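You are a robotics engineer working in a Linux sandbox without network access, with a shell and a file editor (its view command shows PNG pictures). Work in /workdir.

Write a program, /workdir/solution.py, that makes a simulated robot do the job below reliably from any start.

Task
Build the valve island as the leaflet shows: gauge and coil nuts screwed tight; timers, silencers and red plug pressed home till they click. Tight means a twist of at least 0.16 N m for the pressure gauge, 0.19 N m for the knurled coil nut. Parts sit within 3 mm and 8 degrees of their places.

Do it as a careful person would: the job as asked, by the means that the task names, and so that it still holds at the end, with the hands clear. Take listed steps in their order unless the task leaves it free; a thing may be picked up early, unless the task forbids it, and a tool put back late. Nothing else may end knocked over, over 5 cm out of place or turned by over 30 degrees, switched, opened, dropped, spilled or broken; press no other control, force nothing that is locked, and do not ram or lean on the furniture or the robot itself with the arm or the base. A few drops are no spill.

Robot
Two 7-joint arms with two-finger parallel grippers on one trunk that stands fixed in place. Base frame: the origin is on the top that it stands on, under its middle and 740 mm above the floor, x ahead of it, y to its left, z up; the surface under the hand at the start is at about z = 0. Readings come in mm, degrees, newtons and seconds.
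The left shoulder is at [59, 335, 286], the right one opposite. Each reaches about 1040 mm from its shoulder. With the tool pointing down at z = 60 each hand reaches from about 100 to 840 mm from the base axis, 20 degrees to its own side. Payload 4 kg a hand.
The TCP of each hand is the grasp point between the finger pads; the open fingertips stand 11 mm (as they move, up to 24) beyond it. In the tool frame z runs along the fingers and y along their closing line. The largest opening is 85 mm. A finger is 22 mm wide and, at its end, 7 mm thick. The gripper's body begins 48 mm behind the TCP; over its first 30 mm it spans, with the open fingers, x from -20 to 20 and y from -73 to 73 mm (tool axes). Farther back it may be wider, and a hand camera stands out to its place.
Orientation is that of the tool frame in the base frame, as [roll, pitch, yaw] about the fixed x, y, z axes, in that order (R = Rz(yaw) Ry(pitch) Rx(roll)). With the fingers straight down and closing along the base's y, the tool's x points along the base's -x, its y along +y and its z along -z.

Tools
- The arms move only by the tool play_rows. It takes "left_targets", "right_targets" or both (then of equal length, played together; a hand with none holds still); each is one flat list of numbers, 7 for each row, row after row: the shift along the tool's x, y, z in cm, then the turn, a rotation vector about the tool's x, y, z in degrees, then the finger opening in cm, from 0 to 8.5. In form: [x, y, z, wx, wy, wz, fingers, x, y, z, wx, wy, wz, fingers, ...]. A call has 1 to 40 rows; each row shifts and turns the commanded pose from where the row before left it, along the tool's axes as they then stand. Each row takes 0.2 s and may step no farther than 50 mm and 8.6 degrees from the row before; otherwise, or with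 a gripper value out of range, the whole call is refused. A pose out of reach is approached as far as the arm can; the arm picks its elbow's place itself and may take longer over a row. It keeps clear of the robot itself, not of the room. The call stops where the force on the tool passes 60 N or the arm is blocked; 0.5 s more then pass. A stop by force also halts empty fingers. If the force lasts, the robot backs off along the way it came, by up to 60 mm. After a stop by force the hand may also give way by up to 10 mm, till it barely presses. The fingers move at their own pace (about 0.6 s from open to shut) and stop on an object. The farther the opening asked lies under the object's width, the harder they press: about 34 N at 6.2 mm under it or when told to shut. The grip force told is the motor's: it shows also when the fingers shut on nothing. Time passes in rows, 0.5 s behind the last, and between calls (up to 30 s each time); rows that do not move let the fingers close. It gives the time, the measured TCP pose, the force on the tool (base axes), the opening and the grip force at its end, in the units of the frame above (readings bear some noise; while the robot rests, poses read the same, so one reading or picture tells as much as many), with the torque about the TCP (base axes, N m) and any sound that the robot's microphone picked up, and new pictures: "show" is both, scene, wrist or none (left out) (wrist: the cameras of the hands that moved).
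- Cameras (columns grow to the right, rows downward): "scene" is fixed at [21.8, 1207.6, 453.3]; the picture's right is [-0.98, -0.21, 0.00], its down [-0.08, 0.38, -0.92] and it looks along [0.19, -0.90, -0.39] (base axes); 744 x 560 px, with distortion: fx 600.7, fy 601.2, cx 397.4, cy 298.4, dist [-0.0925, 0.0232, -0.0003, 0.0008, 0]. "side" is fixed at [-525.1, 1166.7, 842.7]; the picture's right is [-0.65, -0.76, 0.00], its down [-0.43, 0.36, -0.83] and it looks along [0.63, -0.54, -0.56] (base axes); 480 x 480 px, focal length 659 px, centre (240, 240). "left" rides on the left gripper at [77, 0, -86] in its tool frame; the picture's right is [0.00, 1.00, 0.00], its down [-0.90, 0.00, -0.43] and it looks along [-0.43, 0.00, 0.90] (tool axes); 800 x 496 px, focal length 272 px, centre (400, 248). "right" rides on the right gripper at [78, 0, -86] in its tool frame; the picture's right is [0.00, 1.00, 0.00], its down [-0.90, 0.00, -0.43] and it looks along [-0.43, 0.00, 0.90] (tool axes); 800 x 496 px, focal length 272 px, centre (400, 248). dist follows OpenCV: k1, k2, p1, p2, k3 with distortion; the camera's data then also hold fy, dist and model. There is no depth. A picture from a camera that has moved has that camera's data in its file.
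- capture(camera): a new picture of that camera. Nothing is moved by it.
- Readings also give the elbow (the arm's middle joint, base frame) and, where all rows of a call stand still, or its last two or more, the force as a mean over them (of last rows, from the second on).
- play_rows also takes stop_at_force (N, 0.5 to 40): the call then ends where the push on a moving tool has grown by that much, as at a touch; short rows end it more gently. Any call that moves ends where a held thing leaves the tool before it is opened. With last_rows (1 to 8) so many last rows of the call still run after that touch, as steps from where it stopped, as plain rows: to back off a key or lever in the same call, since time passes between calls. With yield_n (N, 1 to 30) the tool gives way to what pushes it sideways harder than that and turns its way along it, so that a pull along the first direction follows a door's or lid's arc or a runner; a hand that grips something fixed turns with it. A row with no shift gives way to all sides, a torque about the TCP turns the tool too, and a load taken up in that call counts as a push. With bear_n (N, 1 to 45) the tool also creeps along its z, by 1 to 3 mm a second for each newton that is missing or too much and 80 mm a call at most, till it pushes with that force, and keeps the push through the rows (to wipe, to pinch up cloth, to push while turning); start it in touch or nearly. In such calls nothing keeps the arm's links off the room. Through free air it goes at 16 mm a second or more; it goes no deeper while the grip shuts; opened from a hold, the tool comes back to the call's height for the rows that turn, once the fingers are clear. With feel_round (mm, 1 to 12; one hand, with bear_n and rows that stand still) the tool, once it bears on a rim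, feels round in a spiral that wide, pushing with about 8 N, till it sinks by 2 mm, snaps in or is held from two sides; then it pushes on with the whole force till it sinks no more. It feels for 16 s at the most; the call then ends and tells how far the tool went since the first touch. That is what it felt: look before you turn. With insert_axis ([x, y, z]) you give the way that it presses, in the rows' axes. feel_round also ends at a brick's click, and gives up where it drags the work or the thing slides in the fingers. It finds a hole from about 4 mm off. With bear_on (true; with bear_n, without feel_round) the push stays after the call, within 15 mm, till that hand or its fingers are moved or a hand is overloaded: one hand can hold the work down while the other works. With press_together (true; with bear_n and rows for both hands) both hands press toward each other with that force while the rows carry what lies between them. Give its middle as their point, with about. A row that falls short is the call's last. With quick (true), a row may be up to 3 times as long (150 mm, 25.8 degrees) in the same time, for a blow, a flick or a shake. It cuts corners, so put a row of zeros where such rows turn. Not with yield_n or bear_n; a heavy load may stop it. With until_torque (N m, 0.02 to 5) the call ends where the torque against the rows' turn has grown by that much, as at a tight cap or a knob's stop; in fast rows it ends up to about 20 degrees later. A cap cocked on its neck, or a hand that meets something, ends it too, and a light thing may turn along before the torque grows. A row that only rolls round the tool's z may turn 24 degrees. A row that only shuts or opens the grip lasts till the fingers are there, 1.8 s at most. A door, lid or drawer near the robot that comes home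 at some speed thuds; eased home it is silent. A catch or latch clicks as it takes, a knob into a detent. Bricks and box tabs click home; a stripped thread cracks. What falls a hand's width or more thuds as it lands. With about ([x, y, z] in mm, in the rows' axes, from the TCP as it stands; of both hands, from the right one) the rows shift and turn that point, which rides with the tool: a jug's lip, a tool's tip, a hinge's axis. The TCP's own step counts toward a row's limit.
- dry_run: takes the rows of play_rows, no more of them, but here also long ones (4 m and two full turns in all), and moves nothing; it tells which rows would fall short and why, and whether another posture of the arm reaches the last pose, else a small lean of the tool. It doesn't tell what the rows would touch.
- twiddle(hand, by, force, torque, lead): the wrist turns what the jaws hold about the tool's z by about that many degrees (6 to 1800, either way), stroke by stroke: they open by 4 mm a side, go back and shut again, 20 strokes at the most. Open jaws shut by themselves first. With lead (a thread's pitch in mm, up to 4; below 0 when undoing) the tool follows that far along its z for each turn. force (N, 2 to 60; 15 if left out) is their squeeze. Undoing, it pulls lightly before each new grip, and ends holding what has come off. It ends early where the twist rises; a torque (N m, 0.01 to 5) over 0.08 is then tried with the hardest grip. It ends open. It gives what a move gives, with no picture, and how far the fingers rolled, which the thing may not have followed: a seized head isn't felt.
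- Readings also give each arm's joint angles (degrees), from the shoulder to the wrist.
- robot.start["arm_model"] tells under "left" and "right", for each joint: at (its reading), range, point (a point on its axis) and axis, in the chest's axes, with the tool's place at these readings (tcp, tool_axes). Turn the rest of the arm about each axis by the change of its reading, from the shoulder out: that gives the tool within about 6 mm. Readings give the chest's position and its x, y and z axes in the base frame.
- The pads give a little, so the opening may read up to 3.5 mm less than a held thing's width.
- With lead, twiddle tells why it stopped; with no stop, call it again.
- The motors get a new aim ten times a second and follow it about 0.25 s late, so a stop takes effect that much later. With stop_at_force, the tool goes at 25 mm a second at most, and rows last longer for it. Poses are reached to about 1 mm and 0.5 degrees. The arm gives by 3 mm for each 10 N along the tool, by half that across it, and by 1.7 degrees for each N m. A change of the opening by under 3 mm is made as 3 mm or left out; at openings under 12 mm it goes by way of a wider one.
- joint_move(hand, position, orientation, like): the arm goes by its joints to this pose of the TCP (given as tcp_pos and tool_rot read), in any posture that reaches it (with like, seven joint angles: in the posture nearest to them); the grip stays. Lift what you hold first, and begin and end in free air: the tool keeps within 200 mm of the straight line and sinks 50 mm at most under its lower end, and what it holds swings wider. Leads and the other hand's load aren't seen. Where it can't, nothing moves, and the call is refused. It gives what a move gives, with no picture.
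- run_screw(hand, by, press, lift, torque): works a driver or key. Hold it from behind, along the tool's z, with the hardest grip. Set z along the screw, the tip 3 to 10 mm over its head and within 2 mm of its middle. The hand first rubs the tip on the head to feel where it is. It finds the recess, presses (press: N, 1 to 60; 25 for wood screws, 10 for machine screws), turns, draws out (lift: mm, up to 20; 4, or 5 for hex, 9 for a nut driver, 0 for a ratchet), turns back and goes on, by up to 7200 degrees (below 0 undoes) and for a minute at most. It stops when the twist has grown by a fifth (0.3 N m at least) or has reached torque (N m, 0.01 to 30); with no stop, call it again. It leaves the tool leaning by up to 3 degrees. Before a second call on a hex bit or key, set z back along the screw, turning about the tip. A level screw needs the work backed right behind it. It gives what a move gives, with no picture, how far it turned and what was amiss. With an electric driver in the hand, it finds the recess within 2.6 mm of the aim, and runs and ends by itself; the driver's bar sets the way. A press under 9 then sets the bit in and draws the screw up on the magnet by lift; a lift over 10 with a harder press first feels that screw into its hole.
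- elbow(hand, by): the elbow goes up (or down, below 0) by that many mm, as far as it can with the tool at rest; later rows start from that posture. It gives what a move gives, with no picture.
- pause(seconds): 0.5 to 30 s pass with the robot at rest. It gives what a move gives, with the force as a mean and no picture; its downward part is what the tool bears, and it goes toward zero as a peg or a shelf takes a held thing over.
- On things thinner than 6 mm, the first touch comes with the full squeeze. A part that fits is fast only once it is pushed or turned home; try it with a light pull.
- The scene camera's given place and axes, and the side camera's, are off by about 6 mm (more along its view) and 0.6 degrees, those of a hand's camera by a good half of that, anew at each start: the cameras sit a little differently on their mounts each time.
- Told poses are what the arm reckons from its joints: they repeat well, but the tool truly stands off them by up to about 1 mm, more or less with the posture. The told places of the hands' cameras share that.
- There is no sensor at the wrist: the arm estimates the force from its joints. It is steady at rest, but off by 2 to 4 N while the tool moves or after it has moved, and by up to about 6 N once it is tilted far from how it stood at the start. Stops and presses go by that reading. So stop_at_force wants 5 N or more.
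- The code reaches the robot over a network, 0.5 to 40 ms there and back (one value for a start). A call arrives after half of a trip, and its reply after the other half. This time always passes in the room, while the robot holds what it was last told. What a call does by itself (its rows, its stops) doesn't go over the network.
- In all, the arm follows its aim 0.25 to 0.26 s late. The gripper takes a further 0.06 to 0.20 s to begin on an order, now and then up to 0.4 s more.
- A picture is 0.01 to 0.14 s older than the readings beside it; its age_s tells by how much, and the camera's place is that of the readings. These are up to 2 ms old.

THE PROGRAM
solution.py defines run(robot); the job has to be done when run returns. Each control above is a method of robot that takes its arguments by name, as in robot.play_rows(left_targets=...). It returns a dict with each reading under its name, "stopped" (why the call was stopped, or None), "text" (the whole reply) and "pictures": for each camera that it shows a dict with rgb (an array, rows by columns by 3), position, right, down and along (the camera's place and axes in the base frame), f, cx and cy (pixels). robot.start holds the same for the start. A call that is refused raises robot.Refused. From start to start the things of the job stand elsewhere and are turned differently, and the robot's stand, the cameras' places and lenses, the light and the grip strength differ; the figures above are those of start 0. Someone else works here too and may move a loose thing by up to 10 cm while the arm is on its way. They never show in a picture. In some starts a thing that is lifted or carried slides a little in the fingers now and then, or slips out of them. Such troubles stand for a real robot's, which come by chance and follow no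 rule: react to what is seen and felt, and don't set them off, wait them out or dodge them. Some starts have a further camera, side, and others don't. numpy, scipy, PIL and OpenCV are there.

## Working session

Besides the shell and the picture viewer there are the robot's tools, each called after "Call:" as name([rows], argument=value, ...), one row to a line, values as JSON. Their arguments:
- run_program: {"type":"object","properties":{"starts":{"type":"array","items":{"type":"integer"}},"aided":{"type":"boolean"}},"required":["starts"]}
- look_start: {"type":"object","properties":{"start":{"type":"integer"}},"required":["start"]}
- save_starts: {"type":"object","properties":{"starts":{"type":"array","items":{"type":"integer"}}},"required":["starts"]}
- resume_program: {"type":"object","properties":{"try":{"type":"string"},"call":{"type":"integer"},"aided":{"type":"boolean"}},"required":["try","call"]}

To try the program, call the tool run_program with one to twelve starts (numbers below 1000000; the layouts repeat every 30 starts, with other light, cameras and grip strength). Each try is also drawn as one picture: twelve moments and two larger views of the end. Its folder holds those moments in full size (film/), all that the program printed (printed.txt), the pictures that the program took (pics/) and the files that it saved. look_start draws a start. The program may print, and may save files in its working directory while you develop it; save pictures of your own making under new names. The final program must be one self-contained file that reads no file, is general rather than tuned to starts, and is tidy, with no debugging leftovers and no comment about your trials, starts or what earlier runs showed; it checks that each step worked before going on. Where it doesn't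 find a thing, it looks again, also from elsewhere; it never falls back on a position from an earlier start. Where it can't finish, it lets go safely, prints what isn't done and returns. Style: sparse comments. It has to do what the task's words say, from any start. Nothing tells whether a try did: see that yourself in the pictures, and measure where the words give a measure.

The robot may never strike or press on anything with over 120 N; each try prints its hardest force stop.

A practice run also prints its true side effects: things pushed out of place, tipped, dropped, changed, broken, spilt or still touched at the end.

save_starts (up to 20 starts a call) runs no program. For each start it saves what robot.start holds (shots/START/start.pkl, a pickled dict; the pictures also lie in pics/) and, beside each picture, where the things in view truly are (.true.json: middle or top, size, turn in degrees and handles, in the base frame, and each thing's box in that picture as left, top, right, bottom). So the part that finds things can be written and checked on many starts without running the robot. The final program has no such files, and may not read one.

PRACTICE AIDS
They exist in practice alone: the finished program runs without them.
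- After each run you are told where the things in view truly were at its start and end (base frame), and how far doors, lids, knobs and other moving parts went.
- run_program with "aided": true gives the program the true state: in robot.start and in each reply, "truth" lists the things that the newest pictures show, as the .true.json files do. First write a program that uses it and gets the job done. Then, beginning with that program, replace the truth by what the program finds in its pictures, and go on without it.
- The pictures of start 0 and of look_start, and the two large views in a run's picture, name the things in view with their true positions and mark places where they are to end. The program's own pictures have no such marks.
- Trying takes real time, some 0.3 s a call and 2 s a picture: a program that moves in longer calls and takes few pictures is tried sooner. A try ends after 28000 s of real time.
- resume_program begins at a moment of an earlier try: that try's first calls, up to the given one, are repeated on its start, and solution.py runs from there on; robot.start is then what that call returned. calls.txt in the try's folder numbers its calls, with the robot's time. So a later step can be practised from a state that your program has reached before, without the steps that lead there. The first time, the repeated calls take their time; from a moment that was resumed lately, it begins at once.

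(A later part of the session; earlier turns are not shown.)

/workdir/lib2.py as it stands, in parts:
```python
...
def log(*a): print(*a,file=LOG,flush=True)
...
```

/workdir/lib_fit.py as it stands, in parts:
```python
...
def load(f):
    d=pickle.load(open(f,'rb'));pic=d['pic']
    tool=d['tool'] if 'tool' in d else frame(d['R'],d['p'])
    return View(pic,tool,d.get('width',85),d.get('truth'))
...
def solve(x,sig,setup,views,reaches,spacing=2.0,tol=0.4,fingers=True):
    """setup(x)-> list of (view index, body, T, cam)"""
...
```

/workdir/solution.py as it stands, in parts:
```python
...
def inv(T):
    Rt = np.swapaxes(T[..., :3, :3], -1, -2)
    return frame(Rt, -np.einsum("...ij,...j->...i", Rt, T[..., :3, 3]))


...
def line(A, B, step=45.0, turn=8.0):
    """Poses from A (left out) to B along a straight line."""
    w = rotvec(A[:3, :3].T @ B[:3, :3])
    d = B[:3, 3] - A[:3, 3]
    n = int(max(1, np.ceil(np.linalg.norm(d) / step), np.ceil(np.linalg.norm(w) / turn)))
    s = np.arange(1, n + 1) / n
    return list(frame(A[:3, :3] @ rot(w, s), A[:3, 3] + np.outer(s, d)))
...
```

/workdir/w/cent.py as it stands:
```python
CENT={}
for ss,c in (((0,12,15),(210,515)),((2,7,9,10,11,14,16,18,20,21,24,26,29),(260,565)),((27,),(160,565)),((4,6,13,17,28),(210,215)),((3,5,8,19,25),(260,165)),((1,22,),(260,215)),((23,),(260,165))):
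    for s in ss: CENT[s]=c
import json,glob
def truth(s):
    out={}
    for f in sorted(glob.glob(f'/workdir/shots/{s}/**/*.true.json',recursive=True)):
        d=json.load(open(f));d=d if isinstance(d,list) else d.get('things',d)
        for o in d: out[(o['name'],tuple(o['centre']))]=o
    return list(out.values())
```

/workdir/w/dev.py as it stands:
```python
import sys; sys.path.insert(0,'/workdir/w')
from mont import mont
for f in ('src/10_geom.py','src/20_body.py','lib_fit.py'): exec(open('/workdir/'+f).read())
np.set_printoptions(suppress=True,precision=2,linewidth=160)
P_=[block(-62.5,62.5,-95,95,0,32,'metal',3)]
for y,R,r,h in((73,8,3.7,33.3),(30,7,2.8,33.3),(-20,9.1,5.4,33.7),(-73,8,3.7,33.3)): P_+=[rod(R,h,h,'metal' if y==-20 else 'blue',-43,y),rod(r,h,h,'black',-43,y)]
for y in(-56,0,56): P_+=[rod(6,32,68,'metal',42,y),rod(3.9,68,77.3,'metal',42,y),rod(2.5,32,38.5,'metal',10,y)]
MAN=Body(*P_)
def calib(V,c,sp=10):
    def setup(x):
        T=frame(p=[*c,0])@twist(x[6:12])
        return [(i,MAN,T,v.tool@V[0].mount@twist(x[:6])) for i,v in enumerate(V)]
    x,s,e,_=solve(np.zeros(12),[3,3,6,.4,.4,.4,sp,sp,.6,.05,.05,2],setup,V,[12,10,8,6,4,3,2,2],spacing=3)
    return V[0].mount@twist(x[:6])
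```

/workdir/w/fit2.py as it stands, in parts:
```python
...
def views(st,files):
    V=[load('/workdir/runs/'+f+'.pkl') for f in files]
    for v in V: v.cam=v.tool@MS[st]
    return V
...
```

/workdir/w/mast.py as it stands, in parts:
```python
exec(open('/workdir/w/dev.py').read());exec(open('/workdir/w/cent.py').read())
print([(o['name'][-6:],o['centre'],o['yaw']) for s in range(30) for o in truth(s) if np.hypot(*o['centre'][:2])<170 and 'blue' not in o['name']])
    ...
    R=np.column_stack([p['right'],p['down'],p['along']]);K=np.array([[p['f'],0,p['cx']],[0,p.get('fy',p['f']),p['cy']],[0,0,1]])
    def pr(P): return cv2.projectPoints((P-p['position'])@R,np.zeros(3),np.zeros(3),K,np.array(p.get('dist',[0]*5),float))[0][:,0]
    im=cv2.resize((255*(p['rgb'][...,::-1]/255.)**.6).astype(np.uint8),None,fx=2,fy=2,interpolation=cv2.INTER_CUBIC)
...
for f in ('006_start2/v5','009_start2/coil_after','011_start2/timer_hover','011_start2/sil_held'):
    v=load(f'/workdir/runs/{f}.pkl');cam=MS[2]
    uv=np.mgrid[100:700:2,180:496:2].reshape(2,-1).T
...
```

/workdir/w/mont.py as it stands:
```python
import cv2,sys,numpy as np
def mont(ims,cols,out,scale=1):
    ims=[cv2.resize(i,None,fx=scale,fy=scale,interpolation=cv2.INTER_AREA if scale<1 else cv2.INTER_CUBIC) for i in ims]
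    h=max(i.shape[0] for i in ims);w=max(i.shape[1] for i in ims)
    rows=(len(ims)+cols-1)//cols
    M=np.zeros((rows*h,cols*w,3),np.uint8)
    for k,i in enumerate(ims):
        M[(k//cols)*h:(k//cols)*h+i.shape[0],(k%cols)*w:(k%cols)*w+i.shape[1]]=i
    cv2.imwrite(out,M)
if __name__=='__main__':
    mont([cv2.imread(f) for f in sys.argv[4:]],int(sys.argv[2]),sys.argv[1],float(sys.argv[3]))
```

View /workdir/w/a.png

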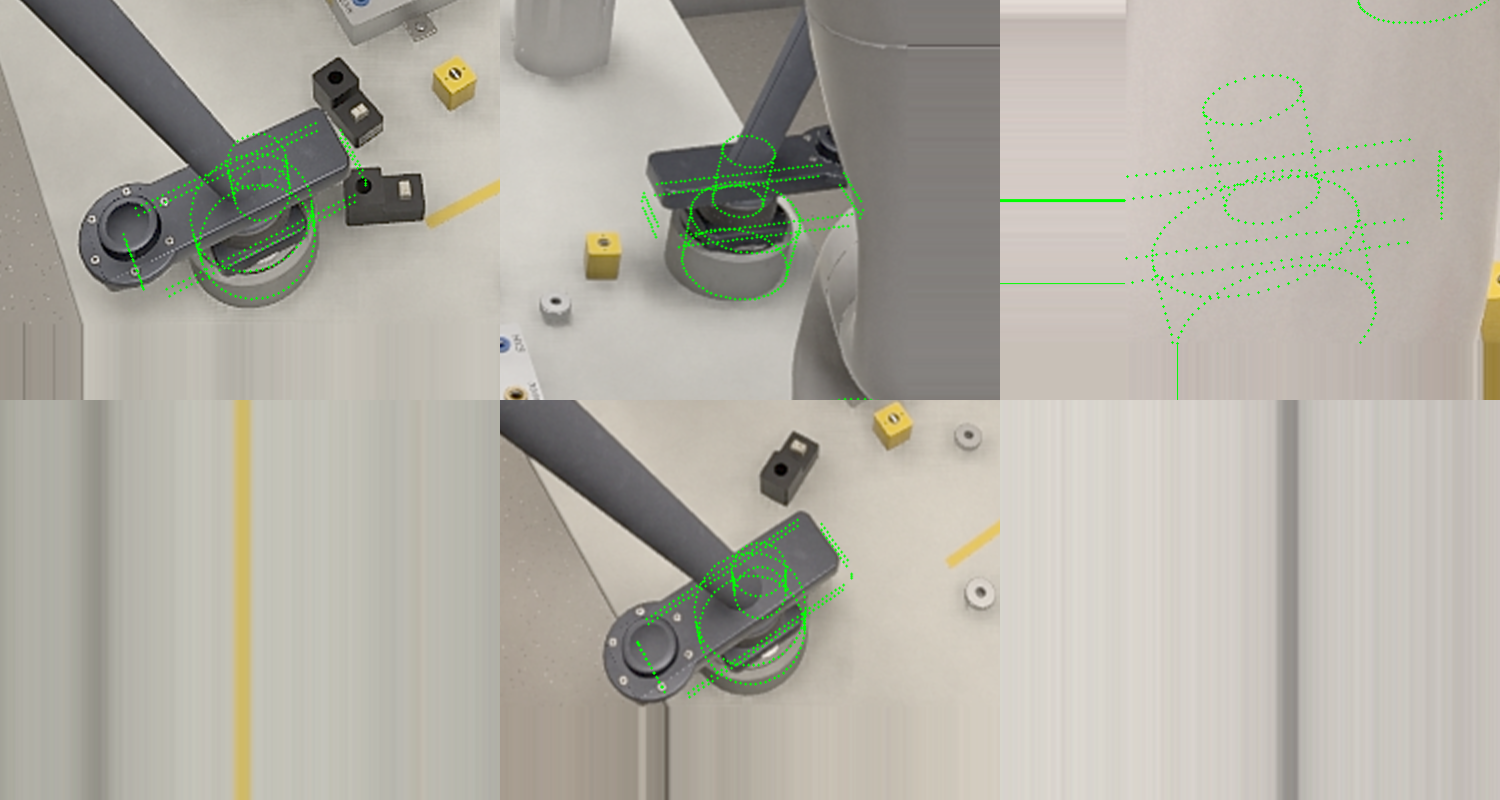

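View /workdir/w/b.png

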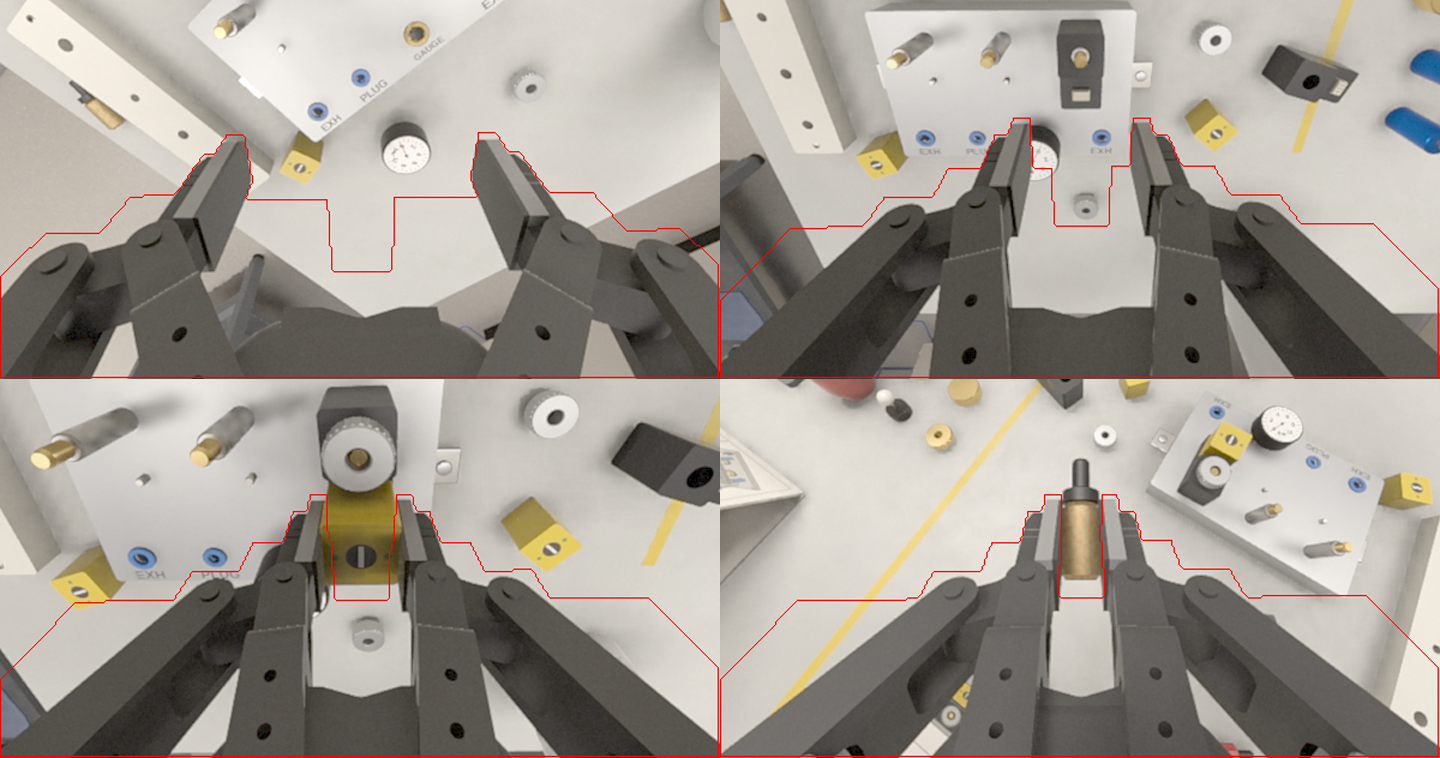

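```bash
cd /workdir && cp src/20_body.py w/old_body.py && sed -i "s#'src/20_body.py'#'w/old_body.py'#" w/dev.py && cat > src/10_geom.py <<'E'
"""Builds the valve island: gauge, coils, coil nuts, timers, silencers and plug, in the leaflet's order.

Everything is found with the hand cameras by fitting simple models to the pictures. Lengths are in mm,
angles in degrees, and poses are 4 x 4 matrices.
"""
from functools import cached_property, lru_cache
from itertools import combinations, product

import cv2
import numpy as np
from scipy import ndimage
from scipy.spatial.transform import Rotation

X, Y, Z = np.eye(3)
DOWN = np.diag([-1.0, 1.0, -1.0])


class Setback(Exception):
    """A step didn't work out, but another go at it may."""


# ---------------------------------------------------------------- geometry

def rot(axis, degrees):
    vectors = np.multiply.outer(degrees, axis)
    return Rotation.from_rotvec(vectors.reshape(-1, 3), degrees=True).as_matrix().reshape(vectors.shape + (3,))


def rotvec(R):
    return Rotation.from_matrix(R).as_rotvec(degrees=True)


def length(v):
    return np.linalg.norm(v, axis=-1)


def unit(v):
    return v / np.maximum(length(v), 1e-9)[..., None]


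def ramp(value, zero, one):
    return np.clip((value - zero) / (one - zero), 0, 1)


def frame(R=None, p=(0, 0, 0)):
    R = np.eye(3) if R is None else np.asarray(R, float)
    p = np.asarray(p, float)
    T = np.zeros(np.broadcast_shapes(R.shape[:-2], p.shape[:-1]) + (4, 4))
    T[..., :3, :3], T[..., :3, 3], T[..., 3, 3] = R, p, 1
    return T


def inv(T):
    Rt = np.swapaxes(T[..., :3, :3], -1, -2)
    return frame(Rt, -np.einsum("...ij,...j->...i", Rt, T[..., :3, 3]))


def apply(T, points):
    return np.asarray(points, float) @ T[:3, :3].T + T[:3, 3]


def shifted(T, d):
    return frame(T[..., :3, :3], T[..., :3, 3] + d)


def turned(T, axis, degrees, about):
    R = rot(axis, degrees)
    return frame(R, about - R @ about) @ T


def apart(A, B):
    """Distance and angle between poses."""
    cosine = (np.sum(A[..., :3, :3] * B[..., :3, :3], (-1, -2)) - 1) / 2
    return length(A[..., :3, 3] - B[..., :3, 3]), np.degrees(np.arccos(np.clip(cosine, -1, 1)))


def line(A, B, step=45.0):
    """Poses from A (left out) to B along a straight line."""
    w = rotvec(A[:3, :3].T @ B[:3, :3])
    d = B[:3, 3] - A[:3, 3]
    n = int(max(1, np.ceil(length(d) / step), np.ceil(length(w) / 8)))
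    s = np.arange(1, n + 1) / n
    return list(frame(A[:3, :3] @ rot(w, s), A[:3, 3] + np.outer(s, d)))


def grid(*axes):
    return np.array(list(product(*axes)), float)
E
cat > src/20_body.py <<'E'


# ---------------------------------------------------------------- shapes

SIDES = np.column_stack([np.cos(np.arange(24) * np.pi / 12), np.sin(np.arange(24) * np.pi / 12)])
FACES = np.vstack([np.column_stack([SIDES, np.zeros(24)]), Z, -Z])
CONTRAST = {"black": (-1, -1, -1), "white": (1, 1, 1), "metal": (0, 0, 0), "yellow": (1, 1, -2),
            "bronze": (1, 0, -1), "red": (2, -1, -1), "blue": (-1, 0, 1), "green": (-2, 0, 1)}
COLOURS = list(CONTRAST)


def block(x0, x1, y0, y1, z0, z1, colour=None, corner=0.0):
    return ((x0 + x1) / 2, (y0 + y1) / 2, abs(x1 - x0) / 2, abs(y1 - y0) / 2, corner, z0, z1), colour


def rod(radius, z0, z1, colour=None, x=0.0, y=0.0):
    return (x, y, radius, radius, radius, z0, z1), colour


def lifted(points, z):
    return np.column_stack([points, np.broadcast_to(z, len(points))])


def outline(solid, spacing, corners=True):
    """Points, outward normals and lengths round a solid's cross-section."""
    x, y, a, b, r = solid[:5]
    points, normals, lengths = [], [], []
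    for k, (sx, sy) in enumerate([(1, 1), (-1, 1), (-1, -1), (1, -1)]):
        centre = np.array([x + sx * (a - r), y + sy * (b - r)])
        if r > 0 and (corners or r > 0.9 * min(a, b)):
            n = max(2, round(r * np.pi / 2 / spacing))
            t = (k + (np.arange(n) + 0.5) / n) * np.pi / 2
            normals.append(np.column_stack([np.cos(t), np.sin(t)]))
            points.append(centre + r * normals[-1])
            lengths.append(np.full(n, r * np.pi / 2 / n))
        side = 2 * ((b if k % 2 else a) - r)
        if side > 0.1:
            n = max(1, round(side / spacing))
            out, way = SIDES[(6 * k + 6) % 24], SIDES[(6 * k + 12) % 24]
            points.append(centre + r * out + np.outer((np.arange(n) + 0.5) / n * side, way))
            normals.append(np.tile(out, (n, 1)))
            lengths.append(np.full(n, side / n))
    return np.vstack(points), np.vstack(normals), np.concatenate(lengths)


class Body:
    """Upright prisms with rounded corners; one of no thickness is a mark on a face."""

    def __init__(self, *pieces):
        self.solids = np.array([piece[0] for piece in pieces], float)
        self.colours = [piece[1] for piece in pieces]
        self.thick = self.solids[:, 6] > self.solids[:, 5]
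        s = self.bulk = self.solids[self.thick]
        rims = s[:, None, :2] + np.sign(SIDES + 1e-6) * (s[:, None, 2:4] - s[:, None, 4:5]) + s[:, None, 4:5] * SIDES
        self.corners = np.array([np.vstack([lifted(rim, z0), lifted(rim, z1)]) for rim, (z0, z1) in zip(rims, s[:, 5:])])
        self.planes = (self.corners @ FACES.T).max(1)
        self.centres = np.column_stack([s[:, :2], s[:, 5:].mean(1)])
        self.radii = length(self.corners - self.centres[:, None]).max(1)
        self.middle = (self.corners.min((0, 1)) + self.corners.max((0, 1))) / 2
        self.radius = length(self.corners - self.middle).max()

    def extent(self, direction):
        return (self.corners @ direction).max()

    def distance(self, points):
        """How far points lie outside; below 0 inside."""
        return ((points @ FACES.T)[:, None] - self.planes).max(-1).min(-1)

    def hides(self, points, eye, grow=-0.4):
        way, centres = points - eye, self.centres - eye
        far = length(way)[:, None]
        along = way @ centres.T / far
        closest = np.clip(along, 0, far)
        i, j = np.nonzero(length(centres) ** 2 - closest * (2 * along - closest) < (self.radii + 2 * abs(grow)) ** 2)
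        rate = way[i] @ FACES.T + 1e-9
        t = (self.planes[j] + grow - FACES @ eye) / rate
        hidden = np.zeros(len(points), bool)
        hidden[i[np.where(rate < 0, t, 0).max(-1) < np.where(rate > 0, t, 1).min(-1).clip(max=1)]] = True
        return hidden

    @cached_property
    def spacing(self):
        return max(1.5, self.radius / 40)

    @cached_property
    def rims(self):
        rims = []
        for solid, colour, thick in zip(self.solids, self.colours, self.thick):
            p, n, _ = outline(solid, self.spacing, corners=False)
            for z, up in (((solid[5], -1), (solid[6], 1)) if thick else ((solid[6], 0),)) if colour else ():
                rims.append(np.hstack([lifted(p, z), lifted(n[:, ::-1] * [-1, 1], 0), -lifted(n, up),
                                       np.tile(CONTRAST[colour], (len(p), 1))]))
        return np.vstack(rims)

    def edges(self, eye):
        """The edges that show from eye: points, tangents, ways inward and colour contrasts."""
        rims = self.rims.copy()
        facing = (rims[:, :3] - eye) * rims[:, 6:9]
        rims[(facing[:, 0] + facing[:, 1] > 0) & (facing[:, 2] > 0), 9:] = 0
        found = [rims]
        for (x, y, a, b, r, z0, z1), colour in zip(self.solids, self.colours):
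            n = int((z1 - z0) / self.spacing)
            for side in (-1, 1) if n and colour else ():
                p = np.array([x, y])
                for _ in range(2):
                    out = side * unit((eye[:2] - p)[::-1] * [-1, 1])
                    p = [x, y] + np.sign(out) * [a - r, b - r] + r * out
                rows = np.tile([*p, 0, *Z, *-out, 0, *CONTRAST[colour]], (n, 1))
                rows[:, 2] = z0 + (np.arange(n) + 0.5) / n * (z1 - z0)
                found.append(rows)
        found = np.vstack(found)
        return np.split(found[~self.hides(found[:, :3], eye)], 4, axis=1)

    @lru_cache(maxsize=64)
    def skin(self, spacing):
        """Points on the surface with their normals, areas and colour numbers."""
        rows = []
        for solid, colour in zip(self.solids[self.thick], np.array(self.colours, object)[self.thick]):
            x, y, a, b, r, z0, z1 = solid
            p, n, lengths = outline(solid, spacing)
            nx, ny, nz = (max(2, round(v / spacing)) for v in (2 * a, 2 * b, z1 - z0))
            own = [np.column_stack([lifted(p, z0 + (k + 0.5) / nz * (z1 - z0)), lifted(n, 0), lengths * (z1 - z0) / nz])
                   for k in range(nz)]
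            face = ((grid(range(nx), range(ny)) + 0.5) / [nx, ny] * 2 - 1) * [a, b]
            face = face[length(np.maximum(abs(face) - [a - r, b - r], 0)) <= r] + [x, y]
            area = (4 * a * b - (4 - np.pi) * r * r) / len(face)
            own += [np.hstack([lifted(face, z), np.tile([0, 0, s, area], (len(face), 1))]) for z, s in ((z0, -1), (z1, 1))]
            rows.append(lifted(np.vstack(own), COLOURS.index(colour or "metal")))
        rows = np.vstack(rows)
        for (x, y, a, b, r, z0, z1), colour in zip(self.solids, self.colours):
            if z0 == z1 and min(a, b) > spacing / 2:
                inside = length(np.maximum(abs(rows[:, :2] - [x, y]) - [a - r, b - r], 0)) <= r
                rows[inside & (abs(rows[:, 2] - z0) < 0.01), 7] = COLOURS.index(colour)
        rows = rows[self.distance(rows[:, :3] + 0.2 * rows[:, 3:6]) > 0]
        return rows[:, :3], rows[:, 3:6], rows[:, 6], rows[:, 7].astype(int)

    @cached_property
    def cloud(self):
        """Points all over the body, closer together on its small pieces."""
        points = []
        for solid, corners, radius in zip(self.bulk, self.corners, self.radii):
            spacing = np.clip(radius / 3, 5, 22)
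            rim = np.vstack([outline(solid, spacing)[0], corners[1:24:6, :2]])
            points += [lifted(rim, z) for z in np.linspace(*solid[5:], 2 + int((solid[6] - solid[5]) / spacing))]
        points = np.vstack(points)
        return points[self.distance(points) > -0.5]


def fingertip(opening):
    """How far the fingertips stand beyond the TCP."""
    return np.sqrt(57.5 ** 2 - (opening / 2 - 5.7) ** 2) - 32.2


@lru_cache(maxsize=None)
def gripper(opening, closing_to=None):
    """The hand with its camera and wrist; it is longer where the fingers are yet to close."""
    h, t = opening / 2 + 0.4, fingertip(opening if closing_to is None else closing_to)
    pieces = [block(-24, 24, -38, 38, -100, -56), rod(39, -150, -94), rod(48, -360, -135),
              block(-58, -35, -22, 22, -118, -78), block(0, 76, -48, 48, -175, -135), block(35, 100, -15, 15, -122, -90)]
    for s in (-1, 1):
        pieces += [block(-11, 11, s * h, s * (h + 6.5), t - 37.5, t, "black"),
                   block(-8, 8, s * (h + 6), s * (h + 12), t - 40, t - 7),
                   block(-14, 14, s * (h + 1), s * (h + 15), t - 52, t - 35),
                   block(-14, 14, s * (h + 10), s * (h + 32), t - 62, t - 44),
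                   block(-19.5, 19.5, s * (h / 2 + 3), s * (h + 14), t - 66, t - 42),
                   block(-19.5, 19.5, s * 7, s * (h / 2 + 44), -95, t - 57)]
    return Body(*pieces)


class Thing:
    def __init__(self, body, pose, kind=None):
        self.body, self.pose, self.kind = body, pose, kind

    @property
    def middle(self):
        return apply(self.pose, self.body.middle)

    def hides(self, points, eye, grow=-0.4):
        back = inv(self.pose)
        return self.body.hides(apply(back, points), apply(back, eye), grow)
E
cat > src/30_parts.py <<'E'


# ---------------------------------------------------------------- the station and its parts

TOP = 32.0
STEMS = (-56, 0, 56)
RINGS = np.array([[-43, -73, 33.3], [-43, 73, 33.3], [-43, 30, 33.3]])
MANIFOLD = Body(
    block(-62.5, 62.5, -95, 95, 0, TOP, "metal", 3), block(-11, 11, -116, 116, 0, 3),
    *[rod(4.5, 3, 7.5, None, 0, y) for y in (-106, 106)],
    *[rod(r, z, z, colour, x, y) for (x, y, z), ring, hole in zip(RINGS, (8, 8, 7), (3.7, 3.7, 2.8))
      for r, colour in ((ring, "blue"), (hole, "black"))],
    rod(9.1, 33.7, 33.7, "metal", -43, -20), rod(5.4, 33.7, 33.7, "black", -43, -20),
    *[rod(r, z0, z1, "metal", x, y) for y in STEMS for r, z0, z1, x in ((6, TOP, 68, 42), (3.9, 68, 77.3, 42), (2.5, TOP, 38.5, 10))])
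RACK = Body(block(-68, 148, 158, 202, 0, 21))
# What to keep off, seen from the manifold: the leaflets, the wall and the kit beyond the tape.
SURROUNDINGS = Body(
    *[block(238 + x, 900, y - 228, y + 228, 0, 10 + 1.38 * x) for x in range(0, 196, 7) for y in (0, -605)],
    block(470, 900, -1500, 900, 0, 1500), block(50, 150, -420, -300, 0, 18), block(-62, 24, -420, -334, 0, 66),
    block(116, 148, -420, -362, 0, 46), block(-130, 200, -900, -415, 0, 150))
BENCH = (-340, 250), (-298, 250)
TRUNK = Body(rod(51, 0, 45), block(-130, 77, -28, 28, 68, 88, None, 8), block(-400, 20, -22, 22, 88, 1500, None, 20),
             *[rod(50, 0, 1500, None, 60, y) for y in (-330, 330)])


def lay(down):
    """The rotation that makes a part's direction point down."""
    axis = np.cross(down, -Z)
    return rot(unit(axis) if length(axis) > 1e-6 else Y, np.degrees(np.arccos(-unit(down)[2])))


class Kind:
    """A sort of part, drawn as it stands when fitted.

    seats: its places on the manifold. entry: how far above its seat it meets what takes it, and lead:
    how much of that way is free. thread: pitch and degrees of turn, if it is screwed. clicks: it is a push fit.
    spins: turns about z that change nothing. downs: the sides it may rest on; it is put down on the first two.
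    grips: closing axis, middle and width; only the first suits the seat. floor: the lowest the fingers may be.
    patch: its main colour with height, radius and the radius of what surrounds it.
    """

    def __init__(self, name, body, seats, entry, lead, spins, downs, grips, floor, patch, thread=None, clicks=False):
        self.name, self.body, self.seats = name, body, frame(p=seats)
        self.entry, self.lead, self.floor, self.thread, self.clicks, self.patch = entry, lead, floor, thread, clicks, patch
        self.round, self.twins = spins > 2, frame(rot(Z, np.arange(spins) * 360 / spins))
        self.rests = [frame(lay(down), body.extent(unit(down)) * Z) for down in downs]
        limits = [(unit(down), body.extent(unit(down)) - 2) for down in downs if length(down) == 1]
        found = [(self.grasp(closing * sign, middle, width, tilt, limits), width, i == 0)
                 for i, (closing, middle, width) in enumerate(grips)
                 for sign in ((1,) if spins > 1 and closing[2] == 0 else (1, -1)) for tilt in range(-180, 180, 15)]
        self.grasps, self.widths, self.fitting = (np.array(column) for column in zip(*[f for f in found if f[0] is not None]))

    def grasp(self, closing, middle, width, tilt, limits):
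        """The tool's pose in the part, with the pads drawn back from whatever the part may stand on."""
        along = rot(closing, tilt) @ (X if closing[2] else -Z)
        across = np.cross(closing, along)
        end = middle + 10 * along
        for down, limit in [(-Z, -self.floor)] + [(s * d, v) for d, v in limits for s in ((1, -1) if d[0] and self.round else (1,))]:
            if down @ along > 0.2 and abs(down @ closing) < 0.5:
                end = end - down * max(0, down @ end + 11 * abs(down @ across) - limit)
        if min((end - middle) @ along, 11 - abs((end - middle) @ across)) > 2:
            return frame(np.column_stack([across, closing, along]), end - fingertip(width) * along)

    def lies(self, rests, step):
        """The ways it may rest, with its middle over the origin."""
        poses = []
        for rest in rests:
            upright = abs(rest[2, 2]) > 0.99
            rest = shifted(rest, -apply(rest, self.body.middle) * [1, 1, 0])
            poses += list(frame(rot(Z, np.arange(0, 360 / len(self.twins) if upright else 360, max(step, 15)))) @ rest)
        return np.array(poses)


GAUGE = Kind(
    "pressure gauge",
    Body(rod(5, 0, 8, "bronze"), rod(7.5, 8, 17, "bronze"), rod(20, 17, 36.5, "black"), rod(18, 36.5, 36.5, "white")),
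    seats=[(-43, -20, 26.5)], entry=7.2, lead=4.5, spins=24, downs=[-Z, -X, Z, -0.9 * X - 0.79 * Z],
    grips=[(Y, 27.5 * Z, 40)], floor=12, patch=("black", 25, 17, 36), thread=(1.0, 1050))
COIL = Kind(
    "coil",
    Body(block(-15, 15, -15, 15, 0, 36, "black", 2.5), block(-47, -15, -15, 15, 0, 19.5, "black", 2.5),
         block(-35.7, -28.3, -6, 6, 19.5, 27.5, "white", 0.5), rod(6.2, 36, 36, "black")),
    seats=[(42, y, TOP) for y in STEMS], entry=45.3, lead=45.3, spins=1, downs=[-Z, X, Y, -Y, -X, Z, Z - 0.42 * X],
    grips=[(Y, 18 * Z - 6 * X, 30), (X, 12 * Z, 62), (Z, 18 * Z, 36)], floor=2, patch=("black", 14, 8, 46))
NUT = Kind(
    "coil nut",
    Body(rod(7.5, 0, 4.5, "metal"), rod(12, 4.5, 14, "metal"), rod(4.5, 14, 14, "black"), rod(4.5, 0, 0, "black")),
    seats=[(42, y, 68) for y in STEMS], entry=9.3, lead=2.3, spins=24, downs=[-Z, -X, Z],
    grips=[(Y, 9.5 * Z, 25)], floor=2.5, patch=("black", 13.5, 1.5, 9), thread=(1.2, 2200))
TIMER = Kind(
    "timer",
    Body(block(-13.5, 13.5, -13.5, 13.5, 0, 30.3, "yellow", 2.5), rod(5.3, 30.3, 30.3, "black"),
         block(-4.6, 4.6, -0.9, 0.9, 30.3, 30.3, "white"), *[rod(1.3, 30.3, 30.3, "green", 0, y) for y in (-9, 9)],
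         block(-4.3, 4.3, -6.3, 6.3, 0, 0, "black")),
    seats=[(10, y, 52) for y in STEMS], entry=8, lead=2.5, spins=2, downs=[-Z, X, Y, Z],
    grips=[(Y, 16 * Z, 27), (X, 16 * Z, 27), (Z, 15 * Z, 30)], floor=2, patch=("yellow", 15, 8, 27), clicks=True)
SILENCER = Kind(
    "silencer", Body(rod(3.75, 0, 14, "black"), rod(7.7, 14, 19.7, "black"), rod(7.7, 19.7, 49.7, "bronze")),
    seats=RINGS[:2] - 14 * Z, entry=14, lead=4, spins=24, downs=[-X],
    grips=[(Y, 35 * Z, 15.6)], floor=17, patch=("bronze", 8, 3, 19), clicks=True)
PLUG = Kind(
    "red plug", Body(rod(2.9, 0, 14, "black"), rod(6.6, 14, 31.7, "red")),
    seats=RINGS[2:] - 14 * Z, entry=14, lead=4, spins=24, downs=[-X],
    grips=[(Y, 24 * Z, 13)], floor=8, patch=("red", 7, 2.5, 15), clicks=True)
ORDER = GAUGE, COIL, NUT, TIMER, SILENCER, PLUG
E
cat > src/40_vision.py <<'E'


# ---------------------------------------------------------------- seeing

class Camera:
    """A hand's camera: its place on the tool, its lens, and the colour the bench has in it."""

    def __init__(self, picture, tool):
        U, _, V = np.linalg.svd(np.column_stack([picture[axis] for axis in ("right", "down", "along")]))
        self.mount = inv(tool) @ frame(U @ V, picture["position"])
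        self.f, self.centre = picture["f"], np.array([picture["cx"], picture["cy"]]) - 0.5
        self.size = np.array(picture["rgb"].shape[1::-1])
        self.white, self.calibrated = None, False


class View:
    def __init__(self, camera, tool, opening, rgb=None):
        self.camera, self.tool, self.opening = camera, tool, opening
        self.hand = Thing(gripper(round(opening)), tool)
        self.image = None if rgb is None else cv2.GaussianBlur(rgb.astype(np.float32), (0, 0), 0.7)

    @property
    def pose(self):
        return self.tool @ self.camera.mount

    @property
    def eye(self):
        return self.pose[:3, 3]

    def project(self, points):
        pose = self.pose
        q = (points - pose[:3, 3]) @ pose[:3, :3]
        return self.camera.centre + self.camera.f * q[..., :2] / np.maximum(q[..., 2:], 1)

    def pixels(self, points):
        uv = np.clip(self.project(points) + 0.5, 0, self.camera.size - 1).astype(int)
        return uv[..., 1], uv[..., 0]

    def on_level(self, uv, z):
        rays = lifted((uv - self.camera.centre) / self.camera.f, 1) @ self.pose[:3, :3].T
        return self.eye + rays * ((z - self.eye[2]) / np.minimum(rays[:, 2:], -1e-3))

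    def in_the_way(self, things, point, radius):
        """Those things that may hide some of a ball."""
        return [thing for thing in things if thing.hides(point[None], self.eye, radius)[0]]

    def sees(self, points, things, hand=True):
        uv = self.project(points)
        seen = (uv > 5).all(1) & (uv < self.camera.size - 6).all(1)
        for thing, grow in [(self.hand, 1.2)] * hand + [(thing, -0.4) for thing in things]:
            seen[seen] = ~thing.hides(points[seen], self.eye, grow)
        return seen

    @cached_property
    def likeness(self):
        """How well each pixel suits each colour, from 0 to 1."""
        r, g, b = np.moveaxis(self.image / self.camera.white.astype(np.float32), -1, 0)
        reddish, yellowish = (r - g) / (r + g + 0.12), (g - b) / (g + b + 0.12)
        grey = ramp(np.maximum(abs(reddish), abs(yellowish)), 0.2, 0.1)
        dark = ramp(np.maximum(r, g), 0.58, 0.34)
        warm = ramp(reddish, 0.42, 0.28)
        layers = {"black": dark * grey, "red": ramp(reddish, 0.14, 0.3), "yellow": ramp(yellowish, 0.16, 0.32) * warm,
                  "bronze": ramp(reddish, 0.03, 0.07) * ramp(yellowish, 0.04, 0.1) * ramp(yellowish, 0.55, 0.42) * warm}
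        plain = 0.6 * grey * ramp(g, 0.2, 0.4)
        return np.stack([layers.get(colour, plain) for colour in COLOURS]).astype(np.float16)

    def edge(self, uv, normals, reach, contrast):
        """How far along each normal the picture has an edge of the right sense, and how clear it is."""
        steps = np.arange(-reach - 1.5, reach + 1.51, 0.5)
        across = np.array([-1, 0, 1])[:, None] * (normals[:, ::-1] * [-1, 1])[:, None, None]
        at = (uv[:, None, None] + steps[:, None, None] * normals[:, None, None] + across).astype(np.float32)
        profile = cv2.remap(self.image, at.reshape(len(uv), -1, 2), None, cv2.INTER_CUBIC).reshape(len(uv), -1, 3, 3).mean(2)
        change = (profile[:, 2:] - profile[:, :-2]) * 100 / self.camera.white
        size = length(change)
        before, peak, after = size[:, :-2], size[:, 1:-1], size[:, 2:]
        good = (peak >= before) & (peak > after) & (peak > 3) & (np.sum(change[:, 1:-1] * contrast[:, None], -1) >= 0)
        merit = good * np.sqrt(peak) * np.exp(-(steps[2:-2] / reach) ** 2)
        best = np.arange(len(uv)), merit.argmax(1)
        a, b, c = before[best], peak[best], after[best]
        return steps[2:-2][best[1]] + 0.25 * (a - c) / np.minimum(a - 2 * b + c, -1e-6), good[best] * b / (b + 6)

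    def misfits(self, body, pose, things, reach, hand=True):
        """For each edge point that shows: its place, the pixels it moves by per mm, its misfit, weight and clearness."""
        points, tangents, inward, contrast = body.edges(apply(inv(pose), self.eye))
        points = apply(pose, points)
        seen = self.sees(points, things, hand)
        if not seen.any():
            return np.zeros((0, 9))
        points, tangents, inward = points[seen], tangents[seen] @ pose[:3, :3].T, inward[seen] @ pose[:3, :3].T
        uv = self.project(points)
        normals = unit(self.project(points + 0.1 * tangents) - uv)[:, ::-1] * [-1, 1]
        normals[np.sum((self.project(points + 0.1 * inward) - uv) * normals, 1) < 0] *= -1
        misfit, clearness = self.edge(uv, normals, reach, contrast[seen])
        q = (points - self.eye) @ self.pose[:3, :3]
        slope = lifted(normals, -np.sum(normals * q[:, :2], 1) / q[:, 2]) * self.camera.f / q[:, 2:]
        weight = length(np.cross(tangents, unit(points - self.eye))) * np.minimum(1, body.spacing * self.camera.f / q[:, 2] / 3)
        return np.column_stack([points, slope @ self.pose[:3, :3].T, misfit, weight, clearness])


def jacobian(rows, about):
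    """How the misfits change with a shift along and a turn about the axes of a frame."""
    slope, axes = rows[:, 3:6], about[:3, :3]
    return np.hstack([slope @ axes, np.radians(np.cross(rows[:, :3] - about[:3, 3], slope)) @ axes])


def robust_step(J, rows, so_far, slack, reach):
    step, stiffness = np.zeros(len(slack)), 1 / np.square(slack)
    for _ in range(6):
        weight = 4 * rows[:, 7] * rows[:, 8] / (1 + ((rows[:, 6] - J @ step) / max(0.4, reach / 4)) ** 2) ** 2
        step = np.linalg.solve(J.T @ (J * weight[:, None]) + np.diag(stiffness), J.T @ (weight * rows[:, 6]) - stiffness * so_far)
    return step


def nudge(step):
    return frame(rot(step[3:], 1.0), step[:3])


def fit(body, pose, views, things, slack, axes=np.eye(3), reaches=(4, 3, 2, 2)):
    """The pose at which a body's edges suit the pictures best, and the share of them that is then found."""
    middle = apply(pose, body.middle)
    hiders = [view.in_the_way(things, middle, body.radius + 10) for view in views]
    so_far = np.zeros(6)
    for reach in reaches:
        rows = np.vstack([view.misfits(body, pose, near, reach) for view, near in zip(views, hiders)])
        about = frame(axes, apply(pose, body.middle))
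        J = jacobian(rows, about)
        step = robust_step(J, rows, so_far, slack, reach)
        pose, so_far = about @ nudge(step) @ inv(about) @ pose, so_far + step
    found = rows[:, 8] * np.exp(-((rows[:, 6] - J @ step) / 0.9) ** 2)
    return pose, found @ rows[:, 7] / (rows[:, 7].sum() + 8)


def calibrate(camera, views, base, things, slack):
    """Corrects the camera's place on the hand by the manifold and the finger pads; gives the manifold's pose."""
    slack, so_far = np.array([3, 3, 6, 0.4, 0.4, 0.4, *slack]), np.zeros(12)
    for reach in (12, 10, 8, 6, 4, 3, 2, 2):
        rows, J = [], []
        for view in views:
            seen = view.misfits(MANIFOLD, base, things, reach)
            pads = view.misfits(gripper(round(view.opening, 1)), view.tool, [], reach, hand=False)
            rows += [seen, pads]
            J += [np.hstack([-jacobian(seen, view.pose), jacobian(seen, base)]),
                  np.hstack([-jacobian(pads, view.pose), np.zeros((len(pads), 6))])]
        step = robust_step(np.vstack(J), np.vstack(rows), so_far, slack, reach)
        camera.mount, base, so_far = camera.mount @ nudge(step[:6]), base @ nudge(step[6:]), so_far + step
    return base


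def find_manifold(view):
    """The manifold's pose by its three blue rings, or None."""
    bright = view.image[view.image[..., 1] >= np.percentile(view.image[..., 1], 75)]
    if view.camera.white is None:
        view.camera.white = np.median(bright, 0)
    blue = np.log((view.image[..., 2] + 20) / (view.image[..., 0] + 20))
    size = 5 * view.camera.f / (view.eye[2] - TOP)
    blue = ndimage.gaussian_filter(blue, size) - ndimage.gaussian_filter(blue, 3 * size)
    peaks = np.argwhere((blue == ndimage.maximum_filter(blue, 9)) & (blue > 0.04))
    peaks = peaks[np.argsort(-blue[tuple(peaks.T)])[:40]]
    points, found = view.on_level(peaks[:, ::-1], RINGS[0, 2]), []
    for a, b in product(points, points):
        if abs(length(b - a) / length(RINGS[1] - RINGS[0]) - 1) > 0.08:
            continue
        R = rot(Z, np.degrees(np.arctan2(a[0] - b[0], b[1] - a[1])))
        base = frame(R, (a + b) / 2 - R @ RINGS[:2].mean(0))
        if length(points - apply(base, RINGS[2])).min() < 7:
            found.append(fit(MANIFOLD, base, [view], [], (8, 8, 8, 0.5, 0.5, 3), reaches=(6, 5, 4, 3, 2, 2)))
    base, share = max(found, key=lambda f: f[1], default=(None, 0))
    note("manifold", len(found), share)
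    if share > 0.25:
        R = rot(Z, np.degrees(np.arctan2(base[1, 0], base[0, 0])))
        return frame(R, base[:3, 3] * [1, 1, 0])


def colour_evidence(body, pose, shifts, views, hiders):
    """For each shift of a pose: how many pixels speak for the body less those against, and how many it covers."""
    points, normals, areas, colours = body.skin(body.radius / 7)
    evidence, covered = np.zeros(len(shifts)), 1e-6
    for view, things in zip(views, hiders):
        eye = apply(inv(pose), view.eye)
        weight = areas * np.sum(normals * unit(eye - points), 1) * (view.camera.f / length(eye - points)) ** 2
        seen = weight > 0
        seen[seen] = ~body.hides(points[seen], eye) & view.sees(apply(pose, points[seen]), things)
        likeness = view.likeness[(colours[seen], *view.pixels(apply(pose, points[seen]) + shifts[:, None]))]
        evidence += (2 * likeness.astype(float) - 1) @ weight[seen]
        covered += weight[seen].sum()
    return evidence, covered


def best_pose(kind, poses, shifts, views, things, slack, axes=np.eye(3), tries=4):
    """Tries poses and shifts by colour, fits the best by their edges, and gives the winner with its score."""
    body = kind.body
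    middle = apply(poses[0], body.middle)
    hiders = [view.in_the_way(things, middle, body.radius + 25) for view in views]
    evidence = np.array([colour_evidence(body, pose, shifts, views, hiders)[0] for pose in poses])
    poses = shifted(poses, shifts[evidence.argmax(1)])
    tried, found = [], []
    for pose in poses[np.argsort(-evidence.max(1))]:
        if len(tried) < tries and all(apart(other @ kind.twins, pose)[1].min() > 20 for other in tried):
            tried.append(pose)
            found.append(judged(kind, pose, views, things, slack, axes))
    return max(found, key=lambda f: f[1])


def judged(kind, pose, views, things, slack, axes=np.eye(3)):
    """A part's pose fitted by its edges, and a score from 0 to 1 that counts its colours too."""
    pose, share = fit(kind.body, pose, views, things, slack, axes)
    evidence, covered = colour_evidence(kind.body, pose, np.zeros((1, 3)), views, [things] * len(views))
    note("   judged", kind.name, pose, share, evidence[0] / covered, quiet=True)
    return pose, share * ramp(evidence[0] / covered, -0.5, 0.25 if kind is NUT else 0.8)


def likely_places(kind, views, cells, visible):
    """Points of a grid on the bench over which a patch of the part's colour shows, the best first."""
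    colour, height, inner, outer = kind.patch
    ring = lifted(SIDES[::4], 0)
    heat, weight = 0, 0.3
    for view, seen in zip(views, visible):
        layer = view.likeness[COLOURS.index(colour)]
        within, around = (layer[view.pixels(cells[seen][:, None] + height * Z + r * ring)].mean(1) for r in (inner, outer))
        own = np.zeros(seen.shape)
        own[seen] = within - around
        heat, weight = heat + own, weight + seen
    heat = ndimage.gaussian_filter(heat / weight, inner / 6)
    peaks = (heat == ndimage.maximum_filter(heat, 1 + 2 * round(outer / 6))) & (heat > 0.15)
    note("  places", kind.name, np.sort(heat[peaks])[::-1][:8], quiet=True)
    return cells[peaks][np.argsort(-heat[peaks])]


def find_parts(kind, count, views, things, cells, visible):
    """The best finds for so many parts of a kind, with their scores."""
    found = []
    for place in likely_places(kind, views, cells, visible)[:count + 3]:
        if any(length((part.middle - place)[:2]) < 0.7 * kind.body.radius for part, score in found if score > SURE):
            continue
        around = place + 12 * Z + lifted(SIDES[::4] * kind.body.radius / 2, 0)
        sharpness = np.array([view.sees(around, things).mean() / length(view.eye - place) for view in views])
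        near = [views[i] for i in np.argsort(-sharpness)[:4] if sharpness[i] > 0]
        shifts = grid(*[np.linspace(-0.45, 0.45, 11) * kind.body.radius] * 2, [0])
        poses = shifted(kind.lies(kind.rests, 15), place)
        pose, score = best_pose(kind, poses, shifts, near, things, (4, 4, 0.3, 0.5, 0.5, 8))
        if score < SURE and len(near) > 1:
            pose, score = max((pose, score), leaning(kind, pose, near, things), key=lambda f: f[1])
        note("  found", kind.name, apply(pose, kind.body.middle), pose, score, len(near), quiet=True)
        found.append((Thing(kind.body, pose, kind), score))
    kept = []
    for part, score in sorted(found, key=lambda f: -f[1]):
        if score > FAIR and all(length(part.middle - other.middle) > 0.8 * kind.body.radius for other, _ in kept):
            kept.append((part, score))
    return kept[:count]


def leaning(kind, pose, views, things):
    """Another fit, for a part that may lean on something."""
    middle, axis = apply(pose, kind.body.middle), pose[:3, 1]
    poses = turned(pose, axis, np.arange(-25, 26, 12.5), middle)
    pose, score = best_pose(kind, poses, grid([-3, 0, 3], [-3, 0, 3], [0, 3, 6, 9]), views, things, (3, 3, 3, 6, 6, 6), tries=2)
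    return pose, 0.9 * score


SURE, FAIR = 0.5, 0.3
E
cat > w/load.py <<'E'
import sys,glob,pickle,time
sys.path.insert(0,'/workdir/w')
from mont import mont
VERBOSE=0
def fmt(a):
    import numpy as np
    if isinstance(a,np.ndarray) and a.shape==(4,4): return '<%s z%s x%s>'%(a[:3,3].round(1).tolist(),a[:3,2].round(2).tolist(),a[:3,0].round(2).tolist())
    if isinstance(a,np.ndarray): return str(a.astype(float).round(2).tolist())
    if isinstance(a,float): return '%.2f'%a
    return str(a)
def note(*a,quiet=False):
    if VERBOSE>quiet: print(*map(fmt,a))
for f in sorted(glob.glob('/workdir/src/*.py')): exec(compile(open(f).read(),f,'exec'))
exec(open('/workdir/w/cent.py').read())
np.set_printoptions(suppress=True,precision=2,linewidth=160)
def draw(v,things,scale=1,gamma=.8,crop=None,col=(255,0,255)):
    im=cv2.resize((255*(v.image[...,::-1].clip(0,255)/255.)**gamma).astype(np.uint8),None,fx=scale,fy=scale,interpolation=cv2.INTER_CUBIC)
    for t in things:
        P=apply(t.pose,t.body.edges(apply(inv(t.pose),v.eye))[0]);P=P[v.sees(P,[o for o in things if o is not t])]
        for p in (v.project(P)+.5)*scale-.5: cv2.circle(im,tuple(int(a) for a in np.round(p)),1 if scale>3.5 else 0,col,-1)
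    if crop: im=cv2.getRectSubPix(im,crop,tuple(np.round(v.project(things[0].middle)*scale)+.5))
    return im
def oldviews(files):
    cam=None;V=[]
    for f in files:
        d=pickle.load(open('/workdir/runs/'+f+'.pkl','rb'));tool=d['tool'] if 'tool' in d else frame(d['R'],d['p'])
        cam=cam or Camera(d['pic'],tool);V.append(View(cam,tool,d.get('width',85),d['pic']['rgb']))
    return cam,V
E
cat > w/t_man.py <<'E'
exec(open('/workdir/w/load.py').read())
for k in ORDER: print(k.name,len(k.grasps),len(k.lies(k.rests,15)),len(k.body.skin(k.body.radius/7)[0]),len(k.body.rims),len(k.body.cloud))
print(len(gripper(40).cloud))
t=time.time()
for st in range(30):
    s=pickle.load(open(f'/workdir/shots/{st}/start.pkl','rb'));out=[]
    for h in('left','right'):
        tool=frame(Rotation.from_euler('xyz',s[h+'_tool_rot'],degrees=True).as_matrix(),s[h+'_tcp_pos']);p=s['pictures'][h]
        v=View(Camera(p,tool),tool,85,p['rgb']);b=find_manifold(v)
        out.append(None if b is None else (b[:2,3]-CENT[st]).round(0).tolist()+[round(np.degrees(b[1,0]),1)])
    print(st,out,end=' | ' if st%2==0 else '\n')
print(time.time()-t)
E
python3 w/t_man.py
```

```text
pressure gauge 24 50 365 348 152
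coil 144 168 440 344 278
coil nut 10 26 460 208 84
timer 96 72 452 202 120
silencer 24 24 176 160 168
red plug 20 24 201 80 108
1042
0 [None, None] | 1 [[0.0, 5.0, np.float64(-0.2)], [-0.0, -0.0, np.float64(-0.2)]]
2 [[7.0, 3.0, np.float64(0.6)], None] | 3 [None, [-2.0, -2.0, np.float64(0.1)]]
4 [None, None] | 5 [None, [-1.0, -3.0, np.float64(0.0)]]
6 [None, None] | 7 [[4.0, 0.0, np.float64(0.6)], None]
8 [[-2.0, -2.0, np.float64(-0.5)], [-2.0, -3.0, np.float64(0.0)]] | 9 [None, None]
10 [[-3.0, 3.0, np.float64(-0.5)], None] | 11 [[3.0, -6.0, np.float64(0.2)], None]
12 [None, None] | 13 [None, None]
14 [[2.0, 0.0, np.float64(-0.3)], None] | 15 [None, None]
16 [[-2.0, 0.0, np.float64(-0.3)], None] | 17 [None, None]
18 [[-1.0, -3.0, np.float64(0.0)], None] | 19 [None, [-2.0, 0.0, np.float64(0.1)]]
20 [[2.0, -2.0, np.float64(0.0)], None] | 21 [None, None]
22 [None, [3.0, -4.0, np.float64(-0.1)]] | 23 [None, [1.0, 4.0, np.float64(0.2)]]
24 [[2.0, -3.0, np.float64(-0.2)], None] | 25 [None, [-0.0, 2.0, np.float64(-0.2)]]
26 [[-1.0, -2.0, np.float64(0.1)], None] | 27 [None, None]
28 [[0.0, 4.0, np.float64(-0.7)], None] | 29 [[-1.0, -3.0, np.float64(-0.3)], None]
13.727180004119873
```

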